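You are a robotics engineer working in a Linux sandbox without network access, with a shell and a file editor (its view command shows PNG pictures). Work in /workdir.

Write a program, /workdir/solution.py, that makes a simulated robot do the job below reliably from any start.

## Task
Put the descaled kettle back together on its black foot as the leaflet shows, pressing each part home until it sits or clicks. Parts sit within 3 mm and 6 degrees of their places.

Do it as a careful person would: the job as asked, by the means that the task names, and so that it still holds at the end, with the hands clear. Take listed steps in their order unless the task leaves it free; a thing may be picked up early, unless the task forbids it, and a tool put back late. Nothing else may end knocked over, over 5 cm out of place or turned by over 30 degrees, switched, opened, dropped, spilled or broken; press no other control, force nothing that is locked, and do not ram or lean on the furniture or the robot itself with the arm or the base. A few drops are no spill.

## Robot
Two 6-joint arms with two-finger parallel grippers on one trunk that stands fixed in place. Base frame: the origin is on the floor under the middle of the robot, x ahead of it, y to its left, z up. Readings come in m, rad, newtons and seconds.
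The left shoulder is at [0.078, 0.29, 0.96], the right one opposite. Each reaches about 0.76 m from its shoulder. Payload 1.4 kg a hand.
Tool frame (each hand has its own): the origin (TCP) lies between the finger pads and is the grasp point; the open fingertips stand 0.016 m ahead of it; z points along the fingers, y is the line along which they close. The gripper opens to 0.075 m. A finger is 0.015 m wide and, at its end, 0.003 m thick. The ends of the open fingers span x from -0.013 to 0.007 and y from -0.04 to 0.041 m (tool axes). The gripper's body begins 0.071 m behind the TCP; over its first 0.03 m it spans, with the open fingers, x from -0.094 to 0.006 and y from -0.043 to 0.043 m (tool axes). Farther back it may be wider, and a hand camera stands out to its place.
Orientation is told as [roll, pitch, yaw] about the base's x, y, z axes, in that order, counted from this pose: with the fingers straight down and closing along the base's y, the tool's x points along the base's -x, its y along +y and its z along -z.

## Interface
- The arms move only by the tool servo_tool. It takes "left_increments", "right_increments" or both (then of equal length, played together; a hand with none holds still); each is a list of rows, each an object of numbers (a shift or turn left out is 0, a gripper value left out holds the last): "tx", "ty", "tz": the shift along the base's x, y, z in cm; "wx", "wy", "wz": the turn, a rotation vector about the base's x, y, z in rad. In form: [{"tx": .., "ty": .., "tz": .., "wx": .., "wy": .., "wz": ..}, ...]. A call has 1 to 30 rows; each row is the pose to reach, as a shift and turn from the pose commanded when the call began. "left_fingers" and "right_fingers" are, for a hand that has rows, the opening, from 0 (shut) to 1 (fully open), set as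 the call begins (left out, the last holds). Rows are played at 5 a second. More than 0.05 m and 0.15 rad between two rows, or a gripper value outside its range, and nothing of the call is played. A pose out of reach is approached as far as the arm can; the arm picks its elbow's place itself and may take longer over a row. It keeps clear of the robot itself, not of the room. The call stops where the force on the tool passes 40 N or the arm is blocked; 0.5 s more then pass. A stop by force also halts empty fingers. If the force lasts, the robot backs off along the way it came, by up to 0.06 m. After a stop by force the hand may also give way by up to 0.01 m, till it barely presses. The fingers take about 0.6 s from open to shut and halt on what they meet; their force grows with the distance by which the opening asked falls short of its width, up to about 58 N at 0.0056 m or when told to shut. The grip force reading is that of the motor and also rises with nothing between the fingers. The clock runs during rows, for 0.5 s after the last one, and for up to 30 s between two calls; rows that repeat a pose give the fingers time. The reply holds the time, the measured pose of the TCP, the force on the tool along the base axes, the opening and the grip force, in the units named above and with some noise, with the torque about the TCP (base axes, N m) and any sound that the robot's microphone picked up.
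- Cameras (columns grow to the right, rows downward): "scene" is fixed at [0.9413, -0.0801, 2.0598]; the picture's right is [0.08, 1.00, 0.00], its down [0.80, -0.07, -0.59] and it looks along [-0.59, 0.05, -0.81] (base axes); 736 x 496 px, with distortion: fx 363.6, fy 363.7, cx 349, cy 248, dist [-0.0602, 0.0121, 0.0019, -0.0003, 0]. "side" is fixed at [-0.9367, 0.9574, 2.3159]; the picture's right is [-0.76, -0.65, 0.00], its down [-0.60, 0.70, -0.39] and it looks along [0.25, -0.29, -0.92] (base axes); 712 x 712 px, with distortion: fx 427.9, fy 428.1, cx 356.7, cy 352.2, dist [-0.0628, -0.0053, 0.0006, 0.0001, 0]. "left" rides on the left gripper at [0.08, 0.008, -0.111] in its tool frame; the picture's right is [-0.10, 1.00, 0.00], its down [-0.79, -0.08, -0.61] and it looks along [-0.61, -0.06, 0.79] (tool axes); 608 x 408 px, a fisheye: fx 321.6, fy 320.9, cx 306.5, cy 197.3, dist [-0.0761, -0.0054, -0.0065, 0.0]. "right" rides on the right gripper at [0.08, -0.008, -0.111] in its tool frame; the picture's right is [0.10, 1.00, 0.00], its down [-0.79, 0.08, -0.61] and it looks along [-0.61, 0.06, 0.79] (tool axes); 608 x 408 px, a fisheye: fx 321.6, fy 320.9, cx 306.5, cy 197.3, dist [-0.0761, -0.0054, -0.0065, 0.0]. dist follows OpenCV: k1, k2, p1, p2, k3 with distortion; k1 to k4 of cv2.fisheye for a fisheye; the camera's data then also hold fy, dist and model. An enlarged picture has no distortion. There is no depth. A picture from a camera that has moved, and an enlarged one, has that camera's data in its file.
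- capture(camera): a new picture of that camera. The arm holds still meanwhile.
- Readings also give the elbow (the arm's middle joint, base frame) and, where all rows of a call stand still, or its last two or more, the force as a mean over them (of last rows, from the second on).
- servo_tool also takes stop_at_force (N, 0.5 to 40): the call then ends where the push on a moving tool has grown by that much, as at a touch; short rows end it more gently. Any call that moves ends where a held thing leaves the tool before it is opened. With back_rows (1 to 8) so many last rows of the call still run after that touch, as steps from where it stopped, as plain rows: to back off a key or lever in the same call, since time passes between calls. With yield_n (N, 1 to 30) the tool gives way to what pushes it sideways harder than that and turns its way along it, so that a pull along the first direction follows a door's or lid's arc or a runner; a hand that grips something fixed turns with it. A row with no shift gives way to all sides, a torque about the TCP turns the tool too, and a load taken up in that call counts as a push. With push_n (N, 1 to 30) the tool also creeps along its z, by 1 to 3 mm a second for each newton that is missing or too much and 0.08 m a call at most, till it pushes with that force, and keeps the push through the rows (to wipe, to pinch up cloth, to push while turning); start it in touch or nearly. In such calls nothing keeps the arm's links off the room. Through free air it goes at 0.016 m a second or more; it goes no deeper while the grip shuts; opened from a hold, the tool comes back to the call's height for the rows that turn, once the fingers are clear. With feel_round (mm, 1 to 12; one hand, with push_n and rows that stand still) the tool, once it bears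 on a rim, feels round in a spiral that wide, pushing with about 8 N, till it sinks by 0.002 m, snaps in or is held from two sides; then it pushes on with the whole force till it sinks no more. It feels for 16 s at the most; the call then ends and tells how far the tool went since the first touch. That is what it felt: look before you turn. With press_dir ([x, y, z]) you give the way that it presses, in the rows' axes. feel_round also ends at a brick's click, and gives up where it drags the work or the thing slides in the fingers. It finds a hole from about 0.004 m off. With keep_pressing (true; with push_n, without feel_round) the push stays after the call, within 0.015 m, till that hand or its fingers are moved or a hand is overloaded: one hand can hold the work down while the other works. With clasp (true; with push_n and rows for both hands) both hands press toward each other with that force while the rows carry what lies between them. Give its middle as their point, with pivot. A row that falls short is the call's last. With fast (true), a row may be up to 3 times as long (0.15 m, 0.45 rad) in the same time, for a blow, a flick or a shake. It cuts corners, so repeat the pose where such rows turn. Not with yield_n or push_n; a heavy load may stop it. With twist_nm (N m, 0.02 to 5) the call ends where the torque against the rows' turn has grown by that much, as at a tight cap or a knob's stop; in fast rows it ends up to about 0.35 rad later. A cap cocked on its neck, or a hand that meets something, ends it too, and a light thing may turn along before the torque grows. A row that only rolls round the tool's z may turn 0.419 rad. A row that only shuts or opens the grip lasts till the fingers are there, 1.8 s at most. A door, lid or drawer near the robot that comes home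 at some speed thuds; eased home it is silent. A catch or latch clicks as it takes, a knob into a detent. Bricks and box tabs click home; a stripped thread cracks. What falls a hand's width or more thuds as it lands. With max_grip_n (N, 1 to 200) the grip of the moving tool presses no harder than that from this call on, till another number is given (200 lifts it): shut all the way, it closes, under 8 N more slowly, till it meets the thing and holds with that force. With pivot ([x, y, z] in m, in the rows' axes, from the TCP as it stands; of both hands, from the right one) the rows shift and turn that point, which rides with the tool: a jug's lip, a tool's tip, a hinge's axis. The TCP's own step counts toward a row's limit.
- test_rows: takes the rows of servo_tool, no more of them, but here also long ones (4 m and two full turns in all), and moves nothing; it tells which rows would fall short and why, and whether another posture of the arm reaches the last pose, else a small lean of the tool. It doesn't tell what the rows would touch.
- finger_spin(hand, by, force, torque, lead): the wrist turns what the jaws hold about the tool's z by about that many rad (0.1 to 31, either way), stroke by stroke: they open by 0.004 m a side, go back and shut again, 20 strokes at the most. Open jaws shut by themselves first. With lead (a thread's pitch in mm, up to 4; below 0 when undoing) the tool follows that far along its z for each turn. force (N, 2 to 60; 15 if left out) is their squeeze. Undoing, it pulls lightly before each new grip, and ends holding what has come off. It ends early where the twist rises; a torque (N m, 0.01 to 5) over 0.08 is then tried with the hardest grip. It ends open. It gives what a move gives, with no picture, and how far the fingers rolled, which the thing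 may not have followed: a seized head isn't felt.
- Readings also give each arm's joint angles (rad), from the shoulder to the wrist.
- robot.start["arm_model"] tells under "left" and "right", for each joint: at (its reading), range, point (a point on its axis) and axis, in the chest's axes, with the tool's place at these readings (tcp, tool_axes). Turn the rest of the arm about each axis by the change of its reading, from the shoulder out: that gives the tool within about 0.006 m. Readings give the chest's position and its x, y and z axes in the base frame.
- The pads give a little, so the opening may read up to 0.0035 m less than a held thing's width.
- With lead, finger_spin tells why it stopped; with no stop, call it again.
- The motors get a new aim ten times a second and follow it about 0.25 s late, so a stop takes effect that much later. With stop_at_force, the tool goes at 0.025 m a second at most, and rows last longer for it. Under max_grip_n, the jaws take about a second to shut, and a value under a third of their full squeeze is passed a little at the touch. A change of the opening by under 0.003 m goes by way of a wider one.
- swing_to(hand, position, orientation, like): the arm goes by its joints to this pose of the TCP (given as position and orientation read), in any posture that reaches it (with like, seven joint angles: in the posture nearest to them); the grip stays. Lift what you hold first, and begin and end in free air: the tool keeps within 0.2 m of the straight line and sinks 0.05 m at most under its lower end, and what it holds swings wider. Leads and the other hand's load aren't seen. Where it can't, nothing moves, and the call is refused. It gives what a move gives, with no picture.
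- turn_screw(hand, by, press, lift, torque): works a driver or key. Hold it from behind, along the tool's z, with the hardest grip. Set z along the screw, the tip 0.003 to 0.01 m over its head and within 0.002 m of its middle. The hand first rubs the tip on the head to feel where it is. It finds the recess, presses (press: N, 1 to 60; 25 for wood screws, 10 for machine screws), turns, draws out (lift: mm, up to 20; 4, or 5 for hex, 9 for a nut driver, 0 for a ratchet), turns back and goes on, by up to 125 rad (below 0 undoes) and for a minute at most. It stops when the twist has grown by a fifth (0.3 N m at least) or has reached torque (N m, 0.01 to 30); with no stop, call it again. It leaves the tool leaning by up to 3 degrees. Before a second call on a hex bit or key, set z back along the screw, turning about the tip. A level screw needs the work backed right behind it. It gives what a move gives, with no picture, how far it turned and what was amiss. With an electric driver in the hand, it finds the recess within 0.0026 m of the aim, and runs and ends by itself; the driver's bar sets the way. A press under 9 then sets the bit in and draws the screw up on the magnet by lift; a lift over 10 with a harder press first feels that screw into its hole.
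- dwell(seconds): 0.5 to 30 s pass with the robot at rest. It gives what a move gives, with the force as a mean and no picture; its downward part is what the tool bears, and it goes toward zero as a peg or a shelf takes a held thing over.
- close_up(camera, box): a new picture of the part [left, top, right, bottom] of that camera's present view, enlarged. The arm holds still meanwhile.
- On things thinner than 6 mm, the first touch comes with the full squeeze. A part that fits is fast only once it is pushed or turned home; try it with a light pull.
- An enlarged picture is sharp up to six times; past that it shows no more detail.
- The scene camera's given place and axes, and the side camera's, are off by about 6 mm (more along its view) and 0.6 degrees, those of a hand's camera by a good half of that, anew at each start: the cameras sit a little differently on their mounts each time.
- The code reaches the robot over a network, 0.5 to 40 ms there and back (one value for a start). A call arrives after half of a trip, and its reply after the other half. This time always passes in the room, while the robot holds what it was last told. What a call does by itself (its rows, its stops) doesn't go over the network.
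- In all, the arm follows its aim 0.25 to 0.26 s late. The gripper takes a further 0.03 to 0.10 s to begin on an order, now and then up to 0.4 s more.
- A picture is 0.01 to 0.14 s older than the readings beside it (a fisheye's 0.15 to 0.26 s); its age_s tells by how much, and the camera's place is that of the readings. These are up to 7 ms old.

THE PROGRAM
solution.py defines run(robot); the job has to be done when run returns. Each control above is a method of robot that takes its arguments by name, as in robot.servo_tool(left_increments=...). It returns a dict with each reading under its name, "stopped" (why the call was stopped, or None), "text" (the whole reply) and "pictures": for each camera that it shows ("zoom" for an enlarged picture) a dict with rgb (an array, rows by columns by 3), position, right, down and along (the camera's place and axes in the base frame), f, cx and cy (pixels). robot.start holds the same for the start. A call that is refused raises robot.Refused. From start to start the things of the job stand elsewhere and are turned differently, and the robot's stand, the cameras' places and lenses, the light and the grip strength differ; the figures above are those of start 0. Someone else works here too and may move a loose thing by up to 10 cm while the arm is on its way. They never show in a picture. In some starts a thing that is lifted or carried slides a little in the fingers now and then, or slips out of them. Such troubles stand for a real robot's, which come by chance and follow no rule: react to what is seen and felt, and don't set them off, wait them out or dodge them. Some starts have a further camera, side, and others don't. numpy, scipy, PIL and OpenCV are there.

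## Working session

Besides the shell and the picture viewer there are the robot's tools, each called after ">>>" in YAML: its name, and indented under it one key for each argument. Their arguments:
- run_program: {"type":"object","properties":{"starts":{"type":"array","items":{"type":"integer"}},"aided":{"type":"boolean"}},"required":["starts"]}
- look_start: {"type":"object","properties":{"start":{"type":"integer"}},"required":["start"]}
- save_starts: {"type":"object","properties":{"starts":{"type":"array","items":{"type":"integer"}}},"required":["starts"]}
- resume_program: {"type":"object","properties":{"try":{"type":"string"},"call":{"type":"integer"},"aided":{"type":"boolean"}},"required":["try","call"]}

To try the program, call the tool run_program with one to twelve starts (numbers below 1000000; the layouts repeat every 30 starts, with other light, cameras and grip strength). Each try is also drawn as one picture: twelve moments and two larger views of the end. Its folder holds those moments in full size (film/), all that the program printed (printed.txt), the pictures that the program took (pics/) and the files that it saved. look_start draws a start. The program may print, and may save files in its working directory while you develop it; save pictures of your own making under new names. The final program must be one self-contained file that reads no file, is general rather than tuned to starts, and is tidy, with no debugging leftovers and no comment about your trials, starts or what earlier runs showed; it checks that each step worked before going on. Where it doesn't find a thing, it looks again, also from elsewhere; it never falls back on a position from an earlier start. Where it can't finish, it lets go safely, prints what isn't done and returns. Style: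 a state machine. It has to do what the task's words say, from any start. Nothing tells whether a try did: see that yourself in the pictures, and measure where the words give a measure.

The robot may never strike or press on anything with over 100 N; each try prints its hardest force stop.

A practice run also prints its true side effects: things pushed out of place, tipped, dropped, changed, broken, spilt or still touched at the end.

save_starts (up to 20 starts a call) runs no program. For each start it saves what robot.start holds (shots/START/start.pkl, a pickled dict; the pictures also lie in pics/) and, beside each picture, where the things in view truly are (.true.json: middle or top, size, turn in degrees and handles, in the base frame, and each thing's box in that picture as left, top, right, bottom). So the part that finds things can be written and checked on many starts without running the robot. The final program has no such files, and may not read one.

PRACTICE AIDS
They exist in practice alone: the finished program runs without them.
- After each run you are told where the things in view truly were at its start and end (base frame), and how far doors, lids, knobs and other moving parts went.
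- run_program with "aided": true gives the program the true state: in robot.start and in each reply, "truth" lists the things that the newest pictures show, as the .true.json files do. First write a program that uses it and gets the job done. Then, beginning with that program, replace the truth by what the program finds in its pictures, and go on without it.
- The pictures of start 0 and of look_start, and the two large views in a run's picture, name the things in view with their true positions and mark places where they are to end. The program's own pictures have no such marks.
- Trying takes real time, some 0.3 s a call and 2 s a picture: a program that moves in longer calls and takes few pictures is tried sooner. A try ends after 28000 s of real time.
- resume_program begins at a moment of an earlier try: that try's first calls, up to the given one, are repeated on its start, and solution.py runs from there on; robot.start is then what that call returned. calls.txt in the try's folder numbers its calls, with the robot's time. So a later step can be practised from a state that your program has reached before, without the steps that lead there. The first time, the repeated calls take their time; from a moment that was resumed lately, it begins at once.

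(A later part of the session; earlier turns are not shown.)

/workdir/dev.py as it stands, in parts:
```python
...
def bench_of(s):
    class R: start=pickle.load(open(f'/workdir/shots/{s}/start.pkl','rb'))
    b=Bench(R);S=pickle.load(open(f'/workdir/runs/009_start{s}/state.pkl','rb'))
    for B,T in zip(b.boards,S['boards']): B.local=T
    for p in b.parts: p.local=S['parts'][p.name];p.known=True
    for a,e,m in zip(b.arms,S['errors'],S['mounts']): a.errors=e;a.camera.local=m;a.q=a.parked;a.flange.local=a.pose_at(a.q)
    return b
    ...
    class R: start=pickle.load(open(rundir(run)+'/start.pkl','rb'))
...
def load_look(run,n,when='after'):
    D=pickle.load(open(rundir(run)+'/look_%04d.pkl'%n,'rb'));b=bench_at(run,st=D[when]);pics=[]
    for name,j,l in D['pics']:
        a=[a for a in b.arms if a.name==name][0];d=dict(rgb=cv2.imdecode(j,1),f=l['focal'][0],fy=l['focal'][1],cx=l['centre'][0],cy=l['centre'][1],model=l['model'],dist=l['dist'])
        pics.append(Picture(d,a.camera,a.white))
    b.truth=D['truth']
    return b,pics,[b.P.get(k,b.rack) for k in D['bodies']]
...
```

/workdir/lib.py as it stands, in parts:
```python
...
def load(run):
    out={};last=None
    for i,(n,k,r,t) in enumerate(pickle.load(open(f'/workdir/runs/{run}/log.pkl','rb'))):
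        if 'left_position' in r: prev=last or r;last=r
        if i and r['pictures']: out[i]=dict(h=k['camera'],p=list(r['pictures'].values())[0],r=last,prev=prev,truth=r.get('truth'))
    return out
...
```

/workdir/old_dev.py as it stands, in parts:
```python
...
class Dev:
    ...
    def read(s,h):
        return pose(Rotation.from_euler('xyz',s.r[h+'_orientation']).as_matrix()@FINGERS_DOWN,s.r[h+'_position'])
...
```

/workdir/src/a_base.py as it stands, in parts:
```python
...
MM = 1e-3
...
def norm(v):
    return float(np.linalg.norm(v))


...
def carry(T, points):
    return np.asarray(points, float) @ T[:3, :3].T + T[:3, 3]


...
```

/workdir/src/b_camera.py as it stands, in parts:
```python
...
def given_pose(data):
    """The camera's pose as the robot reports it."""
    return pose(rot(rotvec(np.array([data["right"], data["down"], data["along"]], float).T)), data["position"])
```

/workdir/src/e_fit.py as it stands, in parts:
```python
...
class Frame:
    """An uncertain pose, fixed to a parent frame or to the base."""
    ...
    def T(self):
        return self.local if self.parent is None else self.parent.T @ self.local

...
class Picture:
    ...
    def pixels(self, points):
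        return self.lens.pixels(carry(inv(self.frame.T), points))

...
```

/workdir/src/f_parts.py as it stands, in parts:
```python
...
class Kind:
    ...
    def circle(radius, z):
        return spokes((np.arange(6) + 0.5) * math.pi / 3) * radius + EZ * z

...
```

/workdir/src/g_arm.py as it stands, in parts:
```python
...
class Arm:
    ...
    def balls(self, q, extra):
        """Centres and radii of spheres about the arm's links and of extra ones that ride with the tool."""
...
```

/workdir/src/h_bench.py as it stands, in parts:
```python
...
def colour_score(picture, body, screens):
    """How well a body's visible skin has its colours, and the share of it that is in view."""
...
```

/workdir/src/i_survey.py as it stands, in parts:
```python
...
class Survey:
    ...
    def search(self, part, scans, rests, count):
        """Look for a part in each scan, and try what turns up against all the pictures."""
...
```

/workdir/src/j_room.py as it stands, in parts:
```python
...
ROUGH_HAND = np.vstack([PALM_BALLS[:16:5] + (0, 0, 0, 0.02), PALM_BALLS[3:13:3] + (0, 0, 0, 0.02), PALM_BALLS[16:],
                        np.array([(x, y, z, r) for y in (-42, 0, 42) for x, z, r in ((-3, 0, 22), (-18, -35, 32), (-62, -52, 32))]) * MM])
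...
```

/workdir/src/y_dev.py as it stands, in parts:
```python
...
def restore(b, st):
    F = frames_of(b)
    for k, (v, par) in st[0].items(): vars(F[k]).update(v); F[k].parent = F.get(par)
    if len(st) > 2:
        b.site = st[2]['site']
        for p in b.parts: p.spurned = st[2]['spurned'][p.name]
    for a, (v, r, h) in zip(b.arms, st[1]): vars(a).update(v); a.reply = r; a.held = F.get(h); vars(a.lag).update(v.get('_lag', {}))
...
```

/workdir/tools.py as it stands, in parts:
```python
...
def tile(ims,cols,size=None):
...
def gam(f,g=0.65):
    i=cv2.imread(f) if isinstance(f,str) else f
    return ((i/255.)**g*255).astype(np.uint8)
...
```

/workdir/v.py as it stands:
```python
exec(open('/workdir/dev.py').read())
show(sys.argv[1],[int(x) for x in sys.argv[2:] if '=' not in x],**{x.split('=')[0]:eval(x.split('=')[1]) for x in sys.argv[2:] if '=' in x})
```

>>> run_program:
  starts: [0,1]

```text
start 0: the program ran to its end; ended at 986 s after 473 calls; force stops 0; side effects: jugkettle pipe on the floor; picture: runs/019_start0/film.png
truly, at the start (base frame, m): kettle foot middle [0.555, -0.026, 0.765], turned 176.0 degrees; control block middle [0.483, -0.515, 0.747], turned -151.0 degrees; heating plate middle [0.398, -0.021, 0.753], turned -92.0 degrees; seal ring middle [0.426, 0.431, 0.756], turned -108.0 degrees; limescale filter middle [0.4, -0.543, 0.744], turned 139.0 degrees; steam pipe middle [0.538, -0.215, 0.783], turned -90.0 degrees; water gauge middle [0.518, -0.275, 0.796], turned -90.0 degrees; thermostat middle [0.342, -0.428, 0.749], turned 129.0 degrees; thermostat middle [0.532, -0.415, 0.757], turned 121.0 degrees; steel jug middle [0.467, 0.225, 0.81], turned 32.0 degrees; kettle handle middle [0.357,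 -0.234, 0.761], turned -138.0 degrees; switch block middle [0.472, -0.249, 0.758], turned -153.0 degrees; pilot lens middle [0.586, -0.173, 0.749], turned 149.0 degrees; rocker cap middle [0.568, -0.458, 0.748], turned -52.0 degrees; dished lid middle [0.613, -0.326, 0.763], turned -177.0 degrees; lid knob middle [0.524, -0.129, 0.75], turned -39.0 degrees
truly, at the end (base frame, m): kettle foot middle [0.4, 0.006, 0.765], turned 61.0 degrees; control block middle [0.389, -0.013, 0.759], turned -119.0 degrees; heating plate middle [0.389, -0.012, 0.79], turned -103.0 degrees; seal ring middle [0.389, -0.012, 0.789], turned -159.0 degrees; limescale filter middle [0.4, -0.543, 0.744], turned 139.0 degrees; water gauge middle [0.518, -0.275, 0.796], turned -90.0 degrees; steel jug middle [0.411, 0.003, 0.84], turned 61.0 degrees; kettle handle middle [0.357, -0.234, 0.761], turned -138.0 degrees; switch block middle [0.472, -0.249, 0.758], turned -153.0 degrees; pilot lens middle [0.586, -0.173, 0.749], turned 149.0 degrees; rocker cap middle [0.568, -0.458, 0.748], turned -52.0 degrees; dished lid middle [0.613, -0.326, 0.763], turned -177.0 degrees; lid knob middle [0.524, -0.129, 0.75], turned -39.0 degrees
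!! 393 the steam pipe is not where it was thought to be < put_in put_in _line_up _see
!! 394 there is no free way to put down the steam pipe < recover unload
!! 453 no grasp serves for the steam pipe < choose
!! 453 no grasp serves for the steam pipe < choose
!! 453 no grasp serves for the steam pipe < choose
!! 453 no grasp serves for the steam pipe < choose
!! 453 no grasp serves for the steam pipe < choose
!! 453 no grasp serves for the steam pipe < choose
!! 453 no grasp serves for the steam pipe < choose
!! 453 no grasp serves for the steam pipe < choose
!! 453 no grasp serves for the steam pipe < choose
!! 453 no grasp serves for the steam pipe < choose
!! 453 no grasp serves for the steam pipe < choose
!! 453 no grasp serves for the steam pipe < choose
Not done: steam pipe, limescale filter, water gauge, handle, switch block, rocker cap, pilot lens, lid, knob.

start 1: the program ran to its end; ended at 1872 s after 859 calls; force stops 0; side effects: jugkettle control on the floor; picture: runs/019_start1/film.png
truly, at the start (base frame, m): kettle foot middle [0.625, -0.005, 0.765], turned -14.0 degrees; control block middle [0.432, -0.536, 0.747], turned -137.0 degrees; heating plate middle [0.406, 0.11, 0.758], turned 2.0 degrees; seal ring middle [0.379, 0.323, 0.757], turned -168.0 degrees; limescale filter middle [0.396, -0.252, 0.752], turned 148.0 degrees; steam pipe middle [0.538, -0.215, 0.783], turned -90.0 degrees; water gauge middle [0.518, -0.275, 0.796], turned -90.0 degrees; thermostat middle [0.337, -0.323, 0.749], turned 97.0 degrees; thermostat middle [0.534, -0.127, 0.749], turned 149.0 degrees; steel jug middle [0.583, 0.401, 0.81], turned -5.0 degrees; kettle handle middle [0.623, -0.296, 0.761], turned 112.0 degrees; switch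 block middle [0.333, -0.424, 0.75], turned -136.0 degrees; pilot lens middle [0.355, -0.195, 0.757], turned -31.0 degrees; rocker cap middle [0.435, -0.266, 0.756], turned 38.0 degrees; dished lid middle [0.581, -0.427, 0.763], turned 103.0 degrees; lid knob middle [0.386, -0.15, 0.75], turned 86.0 degrees
truly, at the end (base frame, m): kettle foot middle [0.403, -0.004, 0.765], turned 69.0 degrees; heating plate middle [0.519, 0.21, 0.761], turned 11.0 degrees; seal ring middle [0.379, 0.323, 0.757], turned -168.0 degrees; limescale filter middle [0.396, -0.252, 0.752], turned 148.0 degrees; steam pipe middle [0.538, -0.215, 0.783], turned -90.0 degrees; water gauge middle [0.518, -0.275, 0.796], turned -90.0 degrees; thermostat middle [0.337, -0.323, 0.749], turned 97.0 degrees; thermostat middle [0.534, -0.127, 0.749], turned 149.0 degrees; steel jug middle [0.583, 0.401, 0.81], turned -5.0 degrees; kettle handle middle [0.623, -0.296, 0.761], turned 112.0 degrees; switch block middle [0.333, -0.424, 0.75], turned -136.0 degrees; pilot lens middle [0.355, -0.195, 0.757], turned -31.0 degrees; rocker cap middle [0.475, -0.239, 0.756], turned 33.0 degrees; dished lid middle [0.581, -0.427, 0.763], turned 103.0 degrees; lid knob middle [0.386, -0.15, 0.75], turned 86.0 degrees
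!! 160 the control block is not where it was thought to be < put_in put_in _line_up _see
!! 162 there is no free way to put down the control block < recover unload
!! 221 the control block is nowhere to be seen < seek run
!! 277 the control block is nowhere to be seen < seek run
!! 333 the control block is nowhere to be seen < seek run
!! 389 the control block is nowhere to be seen < seek run
!! 445 the control block is nowhere to be seen < seek run
!! 501 the control block is nowhere to be seen < seek run
!! 557 the control block is nowhere to be seen < seek run
!! 613 the control block is nowhere to be seen < seek run
!! 669 the control block is nowhere to be seen < seek run
!! 725 the control block is nowhere to be seen < seek run
!! 781 the control block is nowhere to be seen < seek run
!! 837 the control block is nowhere to be seen < seek run
Not done: control block, first thermostat, second thermostat, heating plate, seal ring, jug, steam pipe, limescale filter, water gauge, handle, switch block, rocker cap, pilot lens, lid, knob.
```

```bash
cd /workdir; cat > lg.sh <<'E'
# lg.sh RUN from to : log lines between two call numbers
python3 - "$@" <<'P'
import sys,re,glob
f=glob.glob('/workdir/runs/%s*/log.txt'%sys.argv[1]);f=[x for x in f if x.endswith(sys.argv[1]+'/log.txt')] or f
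a,b=int(sys.argv[2]),int(sys.argv[3]);n=0
for l in open(f[0]):
    m=re.search(r'(?:look|call|!!) (\d+)',l)
    if m: n=int(m[1])
    if a<=n<=b and not l.startswith('Setback'): print(re.sub(r' slop.* F',' F',l.rstrip()).replace('-0.0','0').replace('0.0 ','0 ').replace(' 0.',' .').replace('-0.','-.').replace('[0.','[.')[:170])
P
E
sh lg.sh 019_start1 138 165; sh lg.sh 019_start0 345 398; grep -c . runs/019_start0/log.txt; grep -B1 "== CHOOSE" runs/019_start0/log.txt | grep MISS | sed 's/.*MISS//; s/slop.*//' | tr '\n' ';'; python3 v.py 019_start1 150 153 156 160 cols=4 size=400 2>&1 | tail -1; ls runs/019_start1 | grep look | tr '\n' ' '
```

```text
  look 140 .27 .48 held d [.2 -.2 -.3] [.2 .5 .2] MISS [-2.9 -1.6 23.1] [.5 0 .8] F 1.4
  look 140 .30 .50 held d [.3 .1 .2] [.1 -.2 0] MISS [-2.8 -1.4 22.5] [.2 -.3 .6] F 1.4
   [141] right hand out of reach, approached as far as the arm can: row 1 (row 1: the arm would meet the other arm; short by .004 m and .017 rad)
   [142] right hand out of reach, approached as far as the arm can: row 1 (row 1: the arm would meet the other arm; short by .005 m and .017 rad)
   [143] right hand out of reach, approached as far as the arm can: row 1 (row 1: the arm would meet the other arm; short by .005 m and .017 rad)
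   [144] right hand out of reach, approached as far as the arm can: row 1 (row 1: the arm would meet the other arm; short by .005 m and .017 rad)
   [145] right hand out of reach, approached as far as the arm can: row 1 (row 1: the arm would meet the other arm; short by .006 m and .017 rad)
   [146] right hand out of reach, approached as far as the arm can: row 1 (row 1: the arm would meet the other arm; short by .006 m and .017 rad)
   [147] right hand out of reach, approached as far as the arm can: row 1 (row 1: the arm would meet the other arm; short by .006 m and .017 rad)
   [148] right hand out of reach, approached as far as the arm can: row 1 (row 1: the arm would meet the other arm; short by .005 m and .017 rad)
  look 150 .32 .52 held d [-.5 0 .5] [.2 0 -.2] MISS [-3.3 -1.4 21.3] [.2 0 -.2] F 1.6
   [151] right hand out of reach, approached as far as the arm can: row 1 (row 1: the arm would meet the other arm; short by .006 m and .017 rad)
   [152] right hand out of reach, approached as far as the arm can: row 1 (row 1: the arm would meet the other arm; short by .006 m and .017 rad)
   [153] right hand out of reach, approached as far as the arm can: row 1 (row 1: the arm would meet the other arm; short by .005 m and .017 rad)
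   [154] right hand out of reach, approached as far as the arm can: row 1 (row 1: the arm would meet the other arm; short by .005 m and .017 rad)
   [155] right hand out of reach, approached as far as the arm can: row 1 (row 1: the arm would meet the other arm; short by .006 m and .017 rad)
   [156] right hand out of reach, approached as far as the arm can: row 1 (row 1: the arm would meet the other arm; short by .005 m and .017 rad)
   [157] right hand out of reach, approached as far as the arm can: row 1 (row 1: the arm would meet the other arm; short by .006 m and .017 rad)
   [158] right hand out of reach, approached as far as the arm can: row 1 (row 1: the arm would meet the other arm; short by .006 m and .017 rad)
  look 160 .28 .51 held d [-.1 0 .1] [-.1 -.2 -.2] MISS [-3.5 -1.6 21.0] [.1 -.1 -.1] F .9
!! 160 the control block is not where it was thought to be < put_in put_in _line_up _see
== RECOVER control block  call 160  t 332 cpu 49
!! 162 there is no free way to put down the control block < recover unload
== RECOVER control block  call 162  t 341 cpu 51
== CHOOSE control block  call 162  t 341 cpu 51
  look 349 .75 .47 held d [.1 .1 0] [0 0 .0] MISS [.3 -.3 18.0] [0 .1 .0] F .2
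   [350] heard: snap
  bear 2: Fz 3.8 short [-.3 .4 -.7]
  look 352 .75 .33 held d [.3 -.3 -.1] [.1 .2 .0] MISS [-.2 -.2 -.3] [-.1 .1 -.2] F 3.8
  look 352 .75 .33 held d [0 0 .0] [0 0 0] MISS [-.2 -.2 -.3] [-.1 .1 -.3] F 3.8
== PRESS jug  call 354  t 716 cpu 93
  look 356 .75 .36 free d [.1 .1 -.1] [.1 0 -1.0] MISS [-.2 -.1 -.5] [-.1 .2 -1.3] F -2.4
  look 356 .74 .37 free d [0 0 0] [0 0 0] MISS [-.2 -.1 -.5] [-.1 .1 -1.3] F -2.4
  bear 10: Fz 12.4 short [-1.1 2.5 -1.7]
   [363] left hand out of reach, approached as far as the arm can: row 5 (row 5: the arm would meet the other arm; short by .004 m and .017 rad)
  bear 10: Fz 11.9 short [-1.2 1.8 -.9]
  look 366 .75 .38 free d [-.1 0 .1] [0 0 -.5] MISS [-.2 -.2 -.4] [-.1 .1 -1.8] F -1.6
  look 366 .75 .37 free d [0 0 0] [0 0 0] MISS [-.2 -.2 -.4] [-.1 .1 -1.8] F -1.6
== CHOOSE steam pipe  call 366  t 738 cpu 99
steam pipe r0.9[38/7 38/4] pinch [ .  . 65.] pad [-1.  .  7.] from [ .54 -.22  .75] to [.41 .02 .82] rise 91 call 366
  look 372 .78 .87 .00 .64 .65 .47 .92 .58 .63 free d [-.3 -.2 -.3] [0 0 .0] F -1.5
  look 375 .68 free d [.2 .2 0] [.2 -.7 0] F .9
  grip 9.6 force 32
  look 381 .76 held d [.1 0 -.6] [0 .7 0] F -3.5
== PUT_IN steam pipe  call 381  t 771 cpu 101
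  look 387 .83 .68 .36 held d [-.3 0 .5] [0 -.1 0] MISS [1.0 -2.4 88.4] [-.9 0 0] F 1.0
  look 393 .19 .75 .36 held d [.2 -.1 -.4] [.1 -.2 0] MISS [2.0 .6 29.5] [.6 -.4 .0] F .4
  look 393 .19 .75 .36 held d [.1 -.1 -.1] [0 0 0] MISS [2.1 .4 29.5] [.6 -.5 .0] F .4
!! 393 the steam pipe is not where it was thought to be < put_in put_in _line_up _see
== RECOVER steam pipe  call 393  t 798 cpu 106
!! 394 there is no free way to put down the steam pipe < recover unload
== RECOVER steam pipe  call 394  t 807 cpu 107
== CHOOSE steam pipe  call 394  t 807 cpu 107
209
 [-0.2 -0.1 0.1] [-0.3 -0.2 0.2] ; [-0.0 -0.1 0.1] [-0.0 -0.3 -0.0] ; [0.1 0.1 0.4] [0.1 0.0 0.0] ; [-0.6 0.2 -0.0] [0.2 -0.4 0.0] ; [-0.5 0.5 -0.3] [-0.0 -0.0 -0.0] ; [-0.2 -0.2 -0.4] [-0.1 0.1 -1.8] ;FileNotFoundError: [Errno 2] No such file or directory: '/workdir/runs/019_start1/look_0153.pkl'
look_0056.pkl look_0060.pkl look_0067.pkl look_0069.pkl look_0074.pkl look_0079.pkl look_0083.pkl look_0092.pkl look_0095.pkl look_0100.pkl look_0103.pkl look_0108.pkl look_0114.pkl look_0117.pkl look_0122.pkl look_0126.pkl look_0129.pkl look_0134.pkl look_0140.pkl look_0150.pkl look_0160.pkl look_0178.pkl look_0181.pkl look_0184.pkl look_0187.pkl look_0191.pkl look_0194.pkl look_0197.pkl look_0201.pkl look_0204.pkl look_0207.pkl look_0210.pkl look_0214.pkl look_0217.pkl look_0220.pkl look_0234.pkl look_0237.pkl look_0240.pkl look_0243.pkl look_0247.pkl look_0250.pkl look_0253.pkl look_0257.pkl look_0260.pkl look_0263.pkl look_0266.pkl look_0270.pkl look_0273.pkl look_0276.pkl look_0290.pkl look_0293.pkl look_0296.pkl look_0299.pkl look_0303.pkl look_0306.pkl look_0309.pkl look_0313.pkl look_0316.pkl look_0319.pkl look_0322.pkl look_0326.pkl look_0329.pkl look_0332.pkl look_0346.pkl look_0349.pkl look_0352.pkl look_0355.pkl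 look_0359.pkl look_0362.pkl look_0365.pkl look_0369.pkl look_0372.pkl look_0375.pkl look_0378.pkl look_0382.pkl look_0385.pkl look_0388.pkl look_0402.pkl look_0405.pkl look_0408.pkl look_0411.pkl look_0415.pkl look_0418.pkl look_0421.pkl look_0425.pkl look_0428.pkl look_0431.pkl look_0434.pkl look_0438.pkl look_0441.pkl look_0444.pkl look_0458.pkl look_0461.pkl look_0464.pkl look_0467.pkl look_0471.pkl look_0474.pkl look_0477.pkl look_0481.pkl look_0484.pkl look_0487.pkl look_0490.pkl look_0494.pkl look_0497.pkl look_0500.pkl look_0514.pkl look_0517.pkl look_0520.pkl look_0523.pkl look_0527.pkl look_0530.pkl look_0533.pkl look_0537.pkl look_0540.pkl look_0543.pkl look_0546.pkl look_0550.pkl look_0553.pkl look_0556.pkl look_0570.pkl look_0573.pkl look_0576.pkl look_0579.pkl look_0583.pkl look_0586.pkl look_0589.pkl look_0593.pkl look_0596.pkl look_0599.pkl look_0602.pkl look_0606.pkl look_0609.pkl look_0612.pkl look_0626.pkl look_0629.pkl look_0632.pkl look_0635.pkl look_0639.pkl look_0642.pkl look_0645.pkl look_0649.pkl look_0652.pkl look_0655.pkl look_0658.pkl look_0662.pkl look_0665.pkl look_0668.pkl look_0682.pkl look_0685.pkl look_0688.pkl look_0691.pkl look_0695.pkl look_0698.pkl look_0701.pkl look_0705.pkl look_0708.pkl look_0711.pkl look_0714.pkl look_0718.pkl look_0721.pkl look_0724.pkl look_0738.pkl look_0741.pkl look_0744.pkl look_0747.pkl look_0751.pkl look_0754.pkl look_0757.pkl look_0761.pkl look_0764.pkl look_0767.pkl look_0770.pkl look_0774.pkl look_0777.pkl look_0780.pkl look_0794.pkl look_0797.pkl look_0800.pkl look_0803.pkl look_0807.pkl look_0810.pkl look_0813.pkl look_0817.pkl look_0820.pkl look_0823.pkl look_0826.pkl look_0830.pkl look_0833.pkl look_0836.pkl 
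```

```bash
cd /workdir && for r in 019_start0 019_start1; do for f in $(ls -tr runs/$r/start.pkl runs/$r/state_*.pkl | head -27); do n=$(basename $f .pkl | sed 's/state_//'); echo -n "$n:$(date -r $f +%H:%M:%S)/$(grep -m1 "call $n  t" runs/$r/log.txt | sed 's/.* t //; s/ cpu /,/') "; done; echo; echo; done; ls -l --time-style=full-iso runs/009_start*/state.pkl | awk '{print $7,$9}' | cut -c1-8,19- | sort | tr '\n' ' '; nproc; ps aux --sort=-%cpu | head -5 | cut -c1-200; python3 v.py 019_start1 134 140 cols=3 size=450; cp /tmp/a.png /tmp/b.png;  python3 v.py 019_start0 387 393 cols=4 size=450
```

```text
start:00:25:35/ 53:00:28:37/98,16 74:00:29:58/149,22 94:00:31:10/192,26 113:00:32:08/230,27 132:00:33:36/269,32 140:00:34:02/281,36 153:00:34:45/312,38 174:00:36:12/353,44 183:00:36:37/366,47 196:00:37:25/403,50 226:00:39:34/457,61 234:00:40:05/468,64 248:00:40:57/499,66 275:00:42:43/548,71 283:00:43:10/560,74 295:00:43:56/590,77 315:00:45:27/629,82 329:00:46:25/661,87 339:00:46:56/681,88 354:00:48:19/716,93 366:00:49:06/738,99 381:00:50:01/771,101 393:00:50:59/798,106 394:00:51:16/807,107 453:00:55:32/924,132 

start:00:25:35/ 52:00:28:46/96,22 74:00:30:09/151,27 100:00:31:49/211,33 122:00:33:24/266,41 134:00:34:06/294,43 160:00:35:38/332,49 162:00:35:58/341,51 221:00:40:28/462,85 277:00:44:03/588,116 333:00:47:30/714,148 389:00:50:51/839,178 445:00:54:20/963,211 501:00:57:44/1090,240 557:01:00:52/1212,271 613:01:03:56/1337,303 669:01:06:42/1462,331 725:01:09:33/1582,358 781:01:12:30/1703,386 

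22:16:04 runs/009_start10/state.pkl 22:16:19 runs/009_start3/state.pkl 22:16:42 runs/009_start12/state.pkl 22:16:50 runs/009_start5/state.pkl 22:17:08 runs/009_start6/state.pkl 22:17:15 runs/009_start14/state.pkl 22:17:30 runs/009_start17/state.pkl 22:17:46 runs/009_start9/state.pkl 22:18:07 runs/009_start18/state.pkl 22:23:26 runs/009_start0/state.pkl 2
USER       PID %CPU %MEM    VSZ   RSS TTY      STAT START   TIME COMMAND
agent     4588  6.8  0.0   5704  2916 ?        S    01:18   0:00 bash /dev/fd/3
root         1  0.2  0.3  66060 13496 ?        S<Ll Dec22   0:38 /process_api --firecracker-init --addr 0.0.0.0:2024 --max-ws-buffer-size 32768 --block-local-connections --log-vsock-port 5002 --contro
root      4223  0.2  0.0      0     0 ?        I    00:18   0:07 [kdamond.0]
```

View /tmp/b.png

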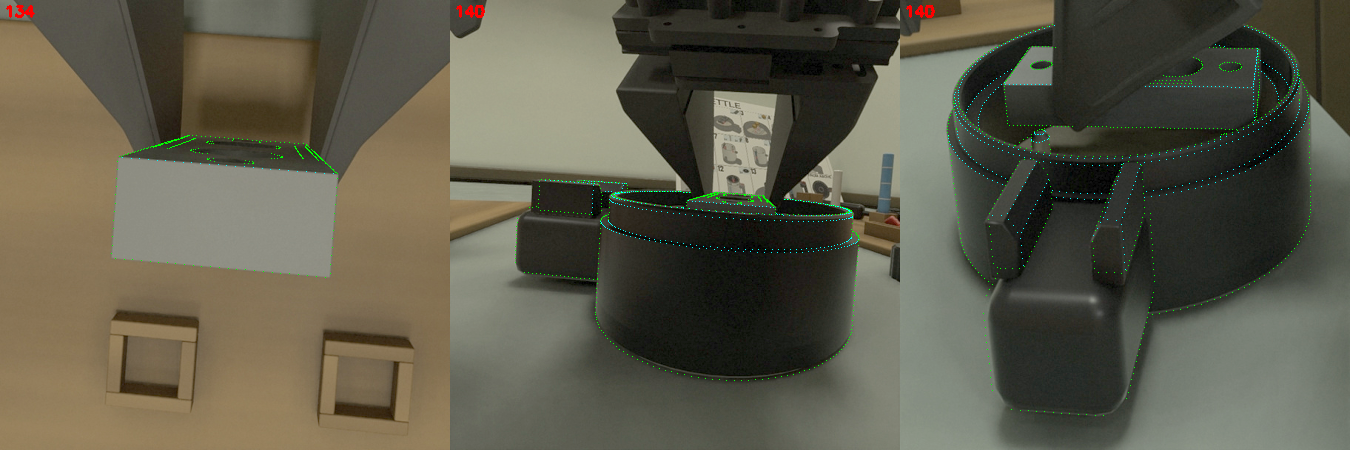

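View /tmp/a.png

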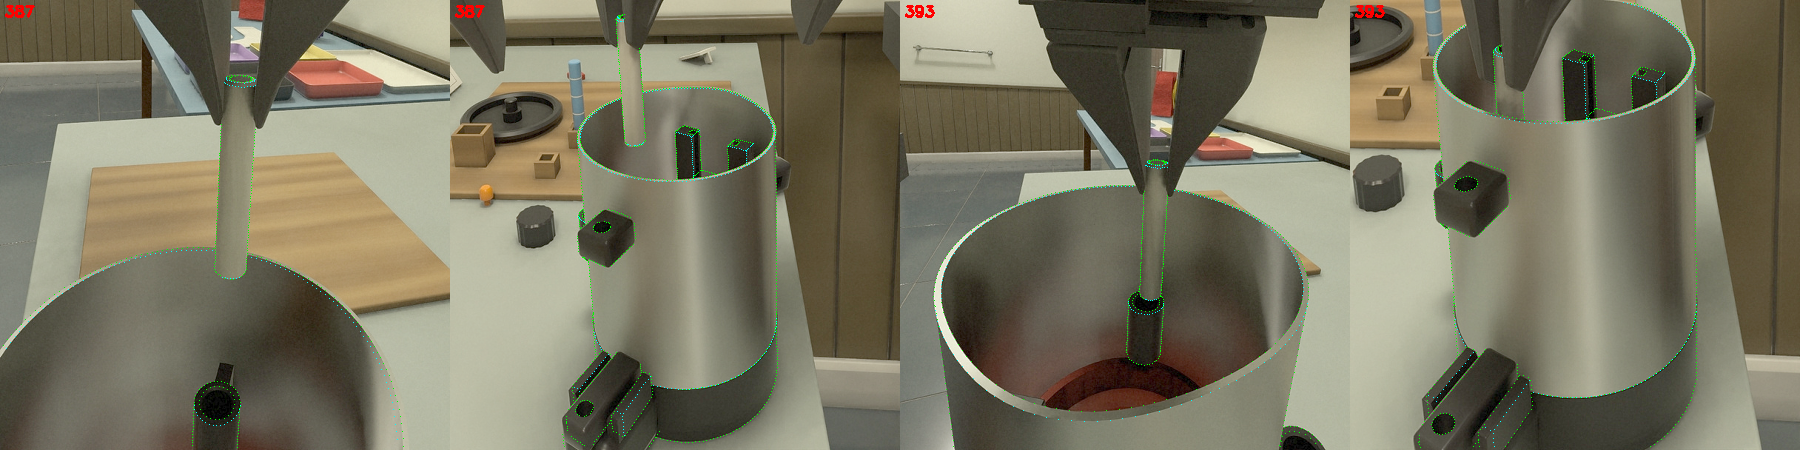

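```bash
cd /workdir && cat src/d_paint.py; cat > /tmp/q.py <<'E'
exec(open('/workdir/dev.py').read())
for run,n in (('019_start1',150),('019_start1',160),('019_start0',366),('019_start0',356)):
    b,pics,bodies=load_look(run,n);L,R=b.arms
    for q in ((L.q,R.q),(L.read_joints,R.read_joints)):
        (c1,r1),(c2,r2)=L.balls(q[0],ROUGH_HAND),R.balls(q[1],ROUGH_HAND)
        d=np.linalg.norm(c1[:,None]-c2,axis=2)-r1[:,None]-r2;o=np.argsort(d.ravel())[:4]
        print(run,n,len(r1),[(int(i),int(j),round(d[i,j]*1e3)) for i,j in zip(*np.unravel_index(o,d.shape))],'tcp dist %.0f'%(norm(L.tool.T[:3,3]-R.tool.T[:3,3])/MM))
o=[]
for f in sorted(glob.glob('runs/019_start0/look*'))[:100]:
    D=pickle.load(open(f,'rb'))
    if len(D['pics'])==2:
        restore(b,D['after']);(c1,r1),(c2,r2)=L.balls(L.read_joints,ROUGH_HAND),R.balls(R.read_joints,ROUGH_HAND)
        d=np.linalg.norm(c1[:,None]-c2,axis=2)-r1[:,None]-r2;o.append('%s:%.0f'%(f[-7:-4],d.min()*1e3))
print(*o);print(ROUGH_HAND*1e3)
E
python3 /tmp/q.py | tr -s ' ' | tr -d '\n' | sed 's/019_/\n/g'; sh lg.sh 019_start1 52 137 | grep -v "look\|bear\|grip"
```

```text
# ----------------------------------------------------------------- colours

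# Ranges of log brightness, log(red / green) and log(green / blue), relative to the table top.
PAINTS = {
    "hole": ((-9, 9), (-9, 9), (-9, 9)),
    "any": ((-9, 9), (-9, 9), (-9, 9)),
    "black": ((-9, -0.75), (-0.1, 0.25), (-0.2, 0.35)),
    "slate": ((-1.5, -0.25), (-0.03, 0.1), (-0.15, 0.05)),
    "grey": ((-1.3, 0.05), (-0.02, 0.13), (-0.12, 0.15)),
    "steel": ((-1.3, 9), (-0.02, 0.22), (-0.12, 0.26)),
    "cream": ((-0.5, 9), (0.04, 0.17), (-0.05, 0.2)),
    "wood": ((-1.5, 0.2), (0.24, 0.42), (0.26, 0.65)),
    "yellow": ((-1.3, 9), (0.12, 0.42), (0.75, 9)),
    "orange": ((-1.2, 9), (0.45, 0.9), (0.55, 9)),
    "copper": ((-9, 9), (0.3, 0.7), (0.2, 1.0)),
    "red": ((-9, 9), (0.7, 9), (-0.15, 0.55)),
    "blue": ((-9, 9), (-9, -0.12), (-9, -0.12)),
}
PAINT_NAMES = list(PAINTS)
PAINT_RANGES = np.array(list(PAINTS.values()), np.float32)


def tones(colours):
    logs = np.log(colours + np.float32(0.04))
    return np.log(colours.mean(-1) + np.float32(0.02)), logs[..., 0] - logs[..., 1], logs[..., 1] - logs[..., 2]


def likeness(colours, paint):
    """From 0 to 1, how well colours (relative to the table top) go with a paint."""
    excess = 0
    for k, (tone, soft) in enumerate(zip(tones(colours), (0.25, 0.08, 0.12))):
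        low, high = PAINT_RANGES[paint, k, 0], PAINT_RANGES[paint, k, 1]
        excess = excess + (np.maximum(np.maximum(low - tone, tone - high), 0) / soft) ** 2
    return np.exp(-0.5 * np.minimum(excess, 60))


def bareness(colours):
    """From 0 to 1, how much colours look like the bare table or a bare board."""
    bright, red, green = tones(colours)
    table = np.exp(-(red / 0.03) ** 2 - (green / 0.05) ** 2 - (bright / 0.55) ** 4)
    return np.maximum(table, np.exp(-((red - 0.3) / 0.09) ** 4 - ((green - 0.38) / 0.2) ** 4 - ((bright + 0.5) / 0.55) ** 4))

start1 150 33 [(18, 32, 26), (0, 32, 37), (21, 32, 38), (17, 32, 39)] tcp dist 180
start1 150 33 [(18, 32, 22), (0, 32, 33), (21, 32, 34), (17, 32, 37)] tcp dist 180
start1 160 33 [(18, 32, 26), (0, 32, 38), (21, 32, 38), (17, 32, 39)] tcp dist 180
start1 160 33 [(18, 32, 22), (0, 32, 33), (21, 32, 34), (17, 32, 37)] tcp dist 180
start0 366 33 [(18, 21, -1), (17, 24, 2), (0, 0, 6), (7, 4, 7)] tcp dist 127
start0 366 33 [(18, 21, 4), (17, 24, 6), (0, 0, 10), (7, 4, 11)] tcp dist 127
start0 356 33 [(0, 0, 33), (18, 18, 33), (18, 0, 35), (0, 18, 37)] tcp dist 162
start0 356 33 [(0, 0, 34), (18, 18, 36), (18, 0, 38), (0, 18, 38)] tcp dist 162119:40 123:43 127:44 130:53 134:39 140:35 158:39 162:40 169:42 172:46 176:39 183:39 202:60 209:65 215:65 218:65 221:64 224:65 228:63 234:58 253:61 261:64 270:65 273:60 277:67 283:46 302:32 306:37 310:38 313:39 317:36 329:244 344:32 349:35 352:35 356:34 366:4 387:37 393:55[[ -77. -32. -77. 39.] [ -55. -11. -77. 39.] [ -33. 11. -77. 39.] [ -11. 32. -77. 39.] [ -77. 32. -77. 39.] [ -55. 11. -77. 39.] [ -33. -11. -77. 39.] [ -11. -32. -77. 39.] [ -44. 0. -105. 38.] [ -44. 0. -135. 38.] [ -44. 0. -165. 38.] [ -44. 0. -200. 38.] [ 80. 0. -114. 25.] [ 55. 0. -105. 14.] [ 35. 0. -100.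 14.] [ 10. 0. -95. 16.] [ -3. -42. 0. 22.] [ -18. -42. -35. 32.] [ -62. -42. -52. 32.] [ -3. 0. 0. 22.] [ -18. 0. -35. 32.] [ -62. 0. -52. 32.] [ -3. 42. 0. 22.] [ -18. 42. -35. 32.] [ -62. 42. -52. 32.]]  search control block 15 .46 (array([ .44, -.54,  .74]), array([.01, .  , 1.  ])) call 52
== CHOOSE foot  call 52  t 96 cpu 22
heating plate l0.3[6/7 0/7] pinch [ .  . 18.] pad [-1.  .  7.] from [.41 .11 .75] to [.52 .21 .75] rise 22 call 52
== CHOOSE foot  call 74  t 151 cpu 27
foot r1.0[38/7 38/4] pinch [ 13.64 -50.9   31.  ] pad [-1.  .  9.] from [ .61 -.    .74] to [ .4  02  .74] rise 12 call 74
== CHOOSE control block  call 100  t 211 cpu 33
control block r2.8[38/7 52/7] pinch [ . 12.  4.] pad [ 2.5  .  12. ] from [ .44 -.54  .75] to [ .43 -.41  .79] rise 22 call 100
== CHOOSE control block  call 122  t 266 cpu 41
control block r3.3[38/7 52/4] pinch [ . 12. 10.] pad [-1.  .  7.] from [ .43 -.41  .79] to [ .4  02  .76] rise 22 call 122
== PUT_IN control block  call 134  t 294 cpu 43
```

```bash
cd /workdir && cat > /tmp/q.py <<'E'
exec(open('/workdir/dev.py').read())
b,pics,_=load_look('019_start1',56);T=b.P['rocker cap'].T;print(T[:3,3],T[2,:3]);o=[]
for f in sorted(glob.glob('runs/019_start1/look*'))[:40]:
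    D=pickle.load(open(f,'rb'));restore(b,D['after']);c=Frame(T,shape=b.P['rocker cap'].shape)
    for name,j,l in D['pics']:
        a=[a for a in b.arms if a.name==name][0];p=Picture(dict(rgb=cv2.imdecode(j,1),f=l['focal'][0],fy=l['focal'][1],cx=l['centre'][0],cy=l['centre'][1],model=l['model'],dist=l['dist']),a.camera,a.white)
        s,v=colour_score(p,c,[x for x in b.screens if x is not b.P['rocker cap']])
        if v>.5: o.append('%s:%.1f'%(f[-7:-4],s))
print(*o)
ims=[]
for s in (0,10):
    b=bench_of(s);st=pickle.load(open(f'shots/{s}/start.pkl','rb'))
    for cam in st['pictures']:
        if cam in('left','right'): continue
        d=st['pictures'][cam];p=Picture(d,Frame(given_pose(d)),np.ones(3));k=2.2;im=cv2.resize(gam(d['rgb'][:,:,::-1],.5),None,fx=k,fy=k);U=[]
        for y,c in ((-.32,(0,0,255)),(-.40,(0,255,0)),(-.48,(255,0,0))):
            for z in (-.74,0):
                u=(p.pixels(carry(b.rack.T,[(x,y,z) for x in np.arange(-2.2 if z else -.3,.5,.04)]))+.5)*k;U.append(u)
                for q in u: cv2.circle(im,tuple(map(int,q)),1,c,-1)
        m=np.clip(np.vstack(U).mean(0)-(250,400),0,None).astype(int);ims.append(im[m[1]:m[1]+800,m[0]:m[0]+500])
cv2.imwrite('/tmp/a.png',tile(ims,len(ims),(480,768)))
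E
python3 /tmp/q.py
```

```text
[ 0.44 -0.27  0.75] [0.01 0.03 1.  ]
056:0.9 178:0.0 197:0.0 201:0.0 204:0.0 207:0.0 210:0.0 217:0.0 220:0.0 234:0.0
```

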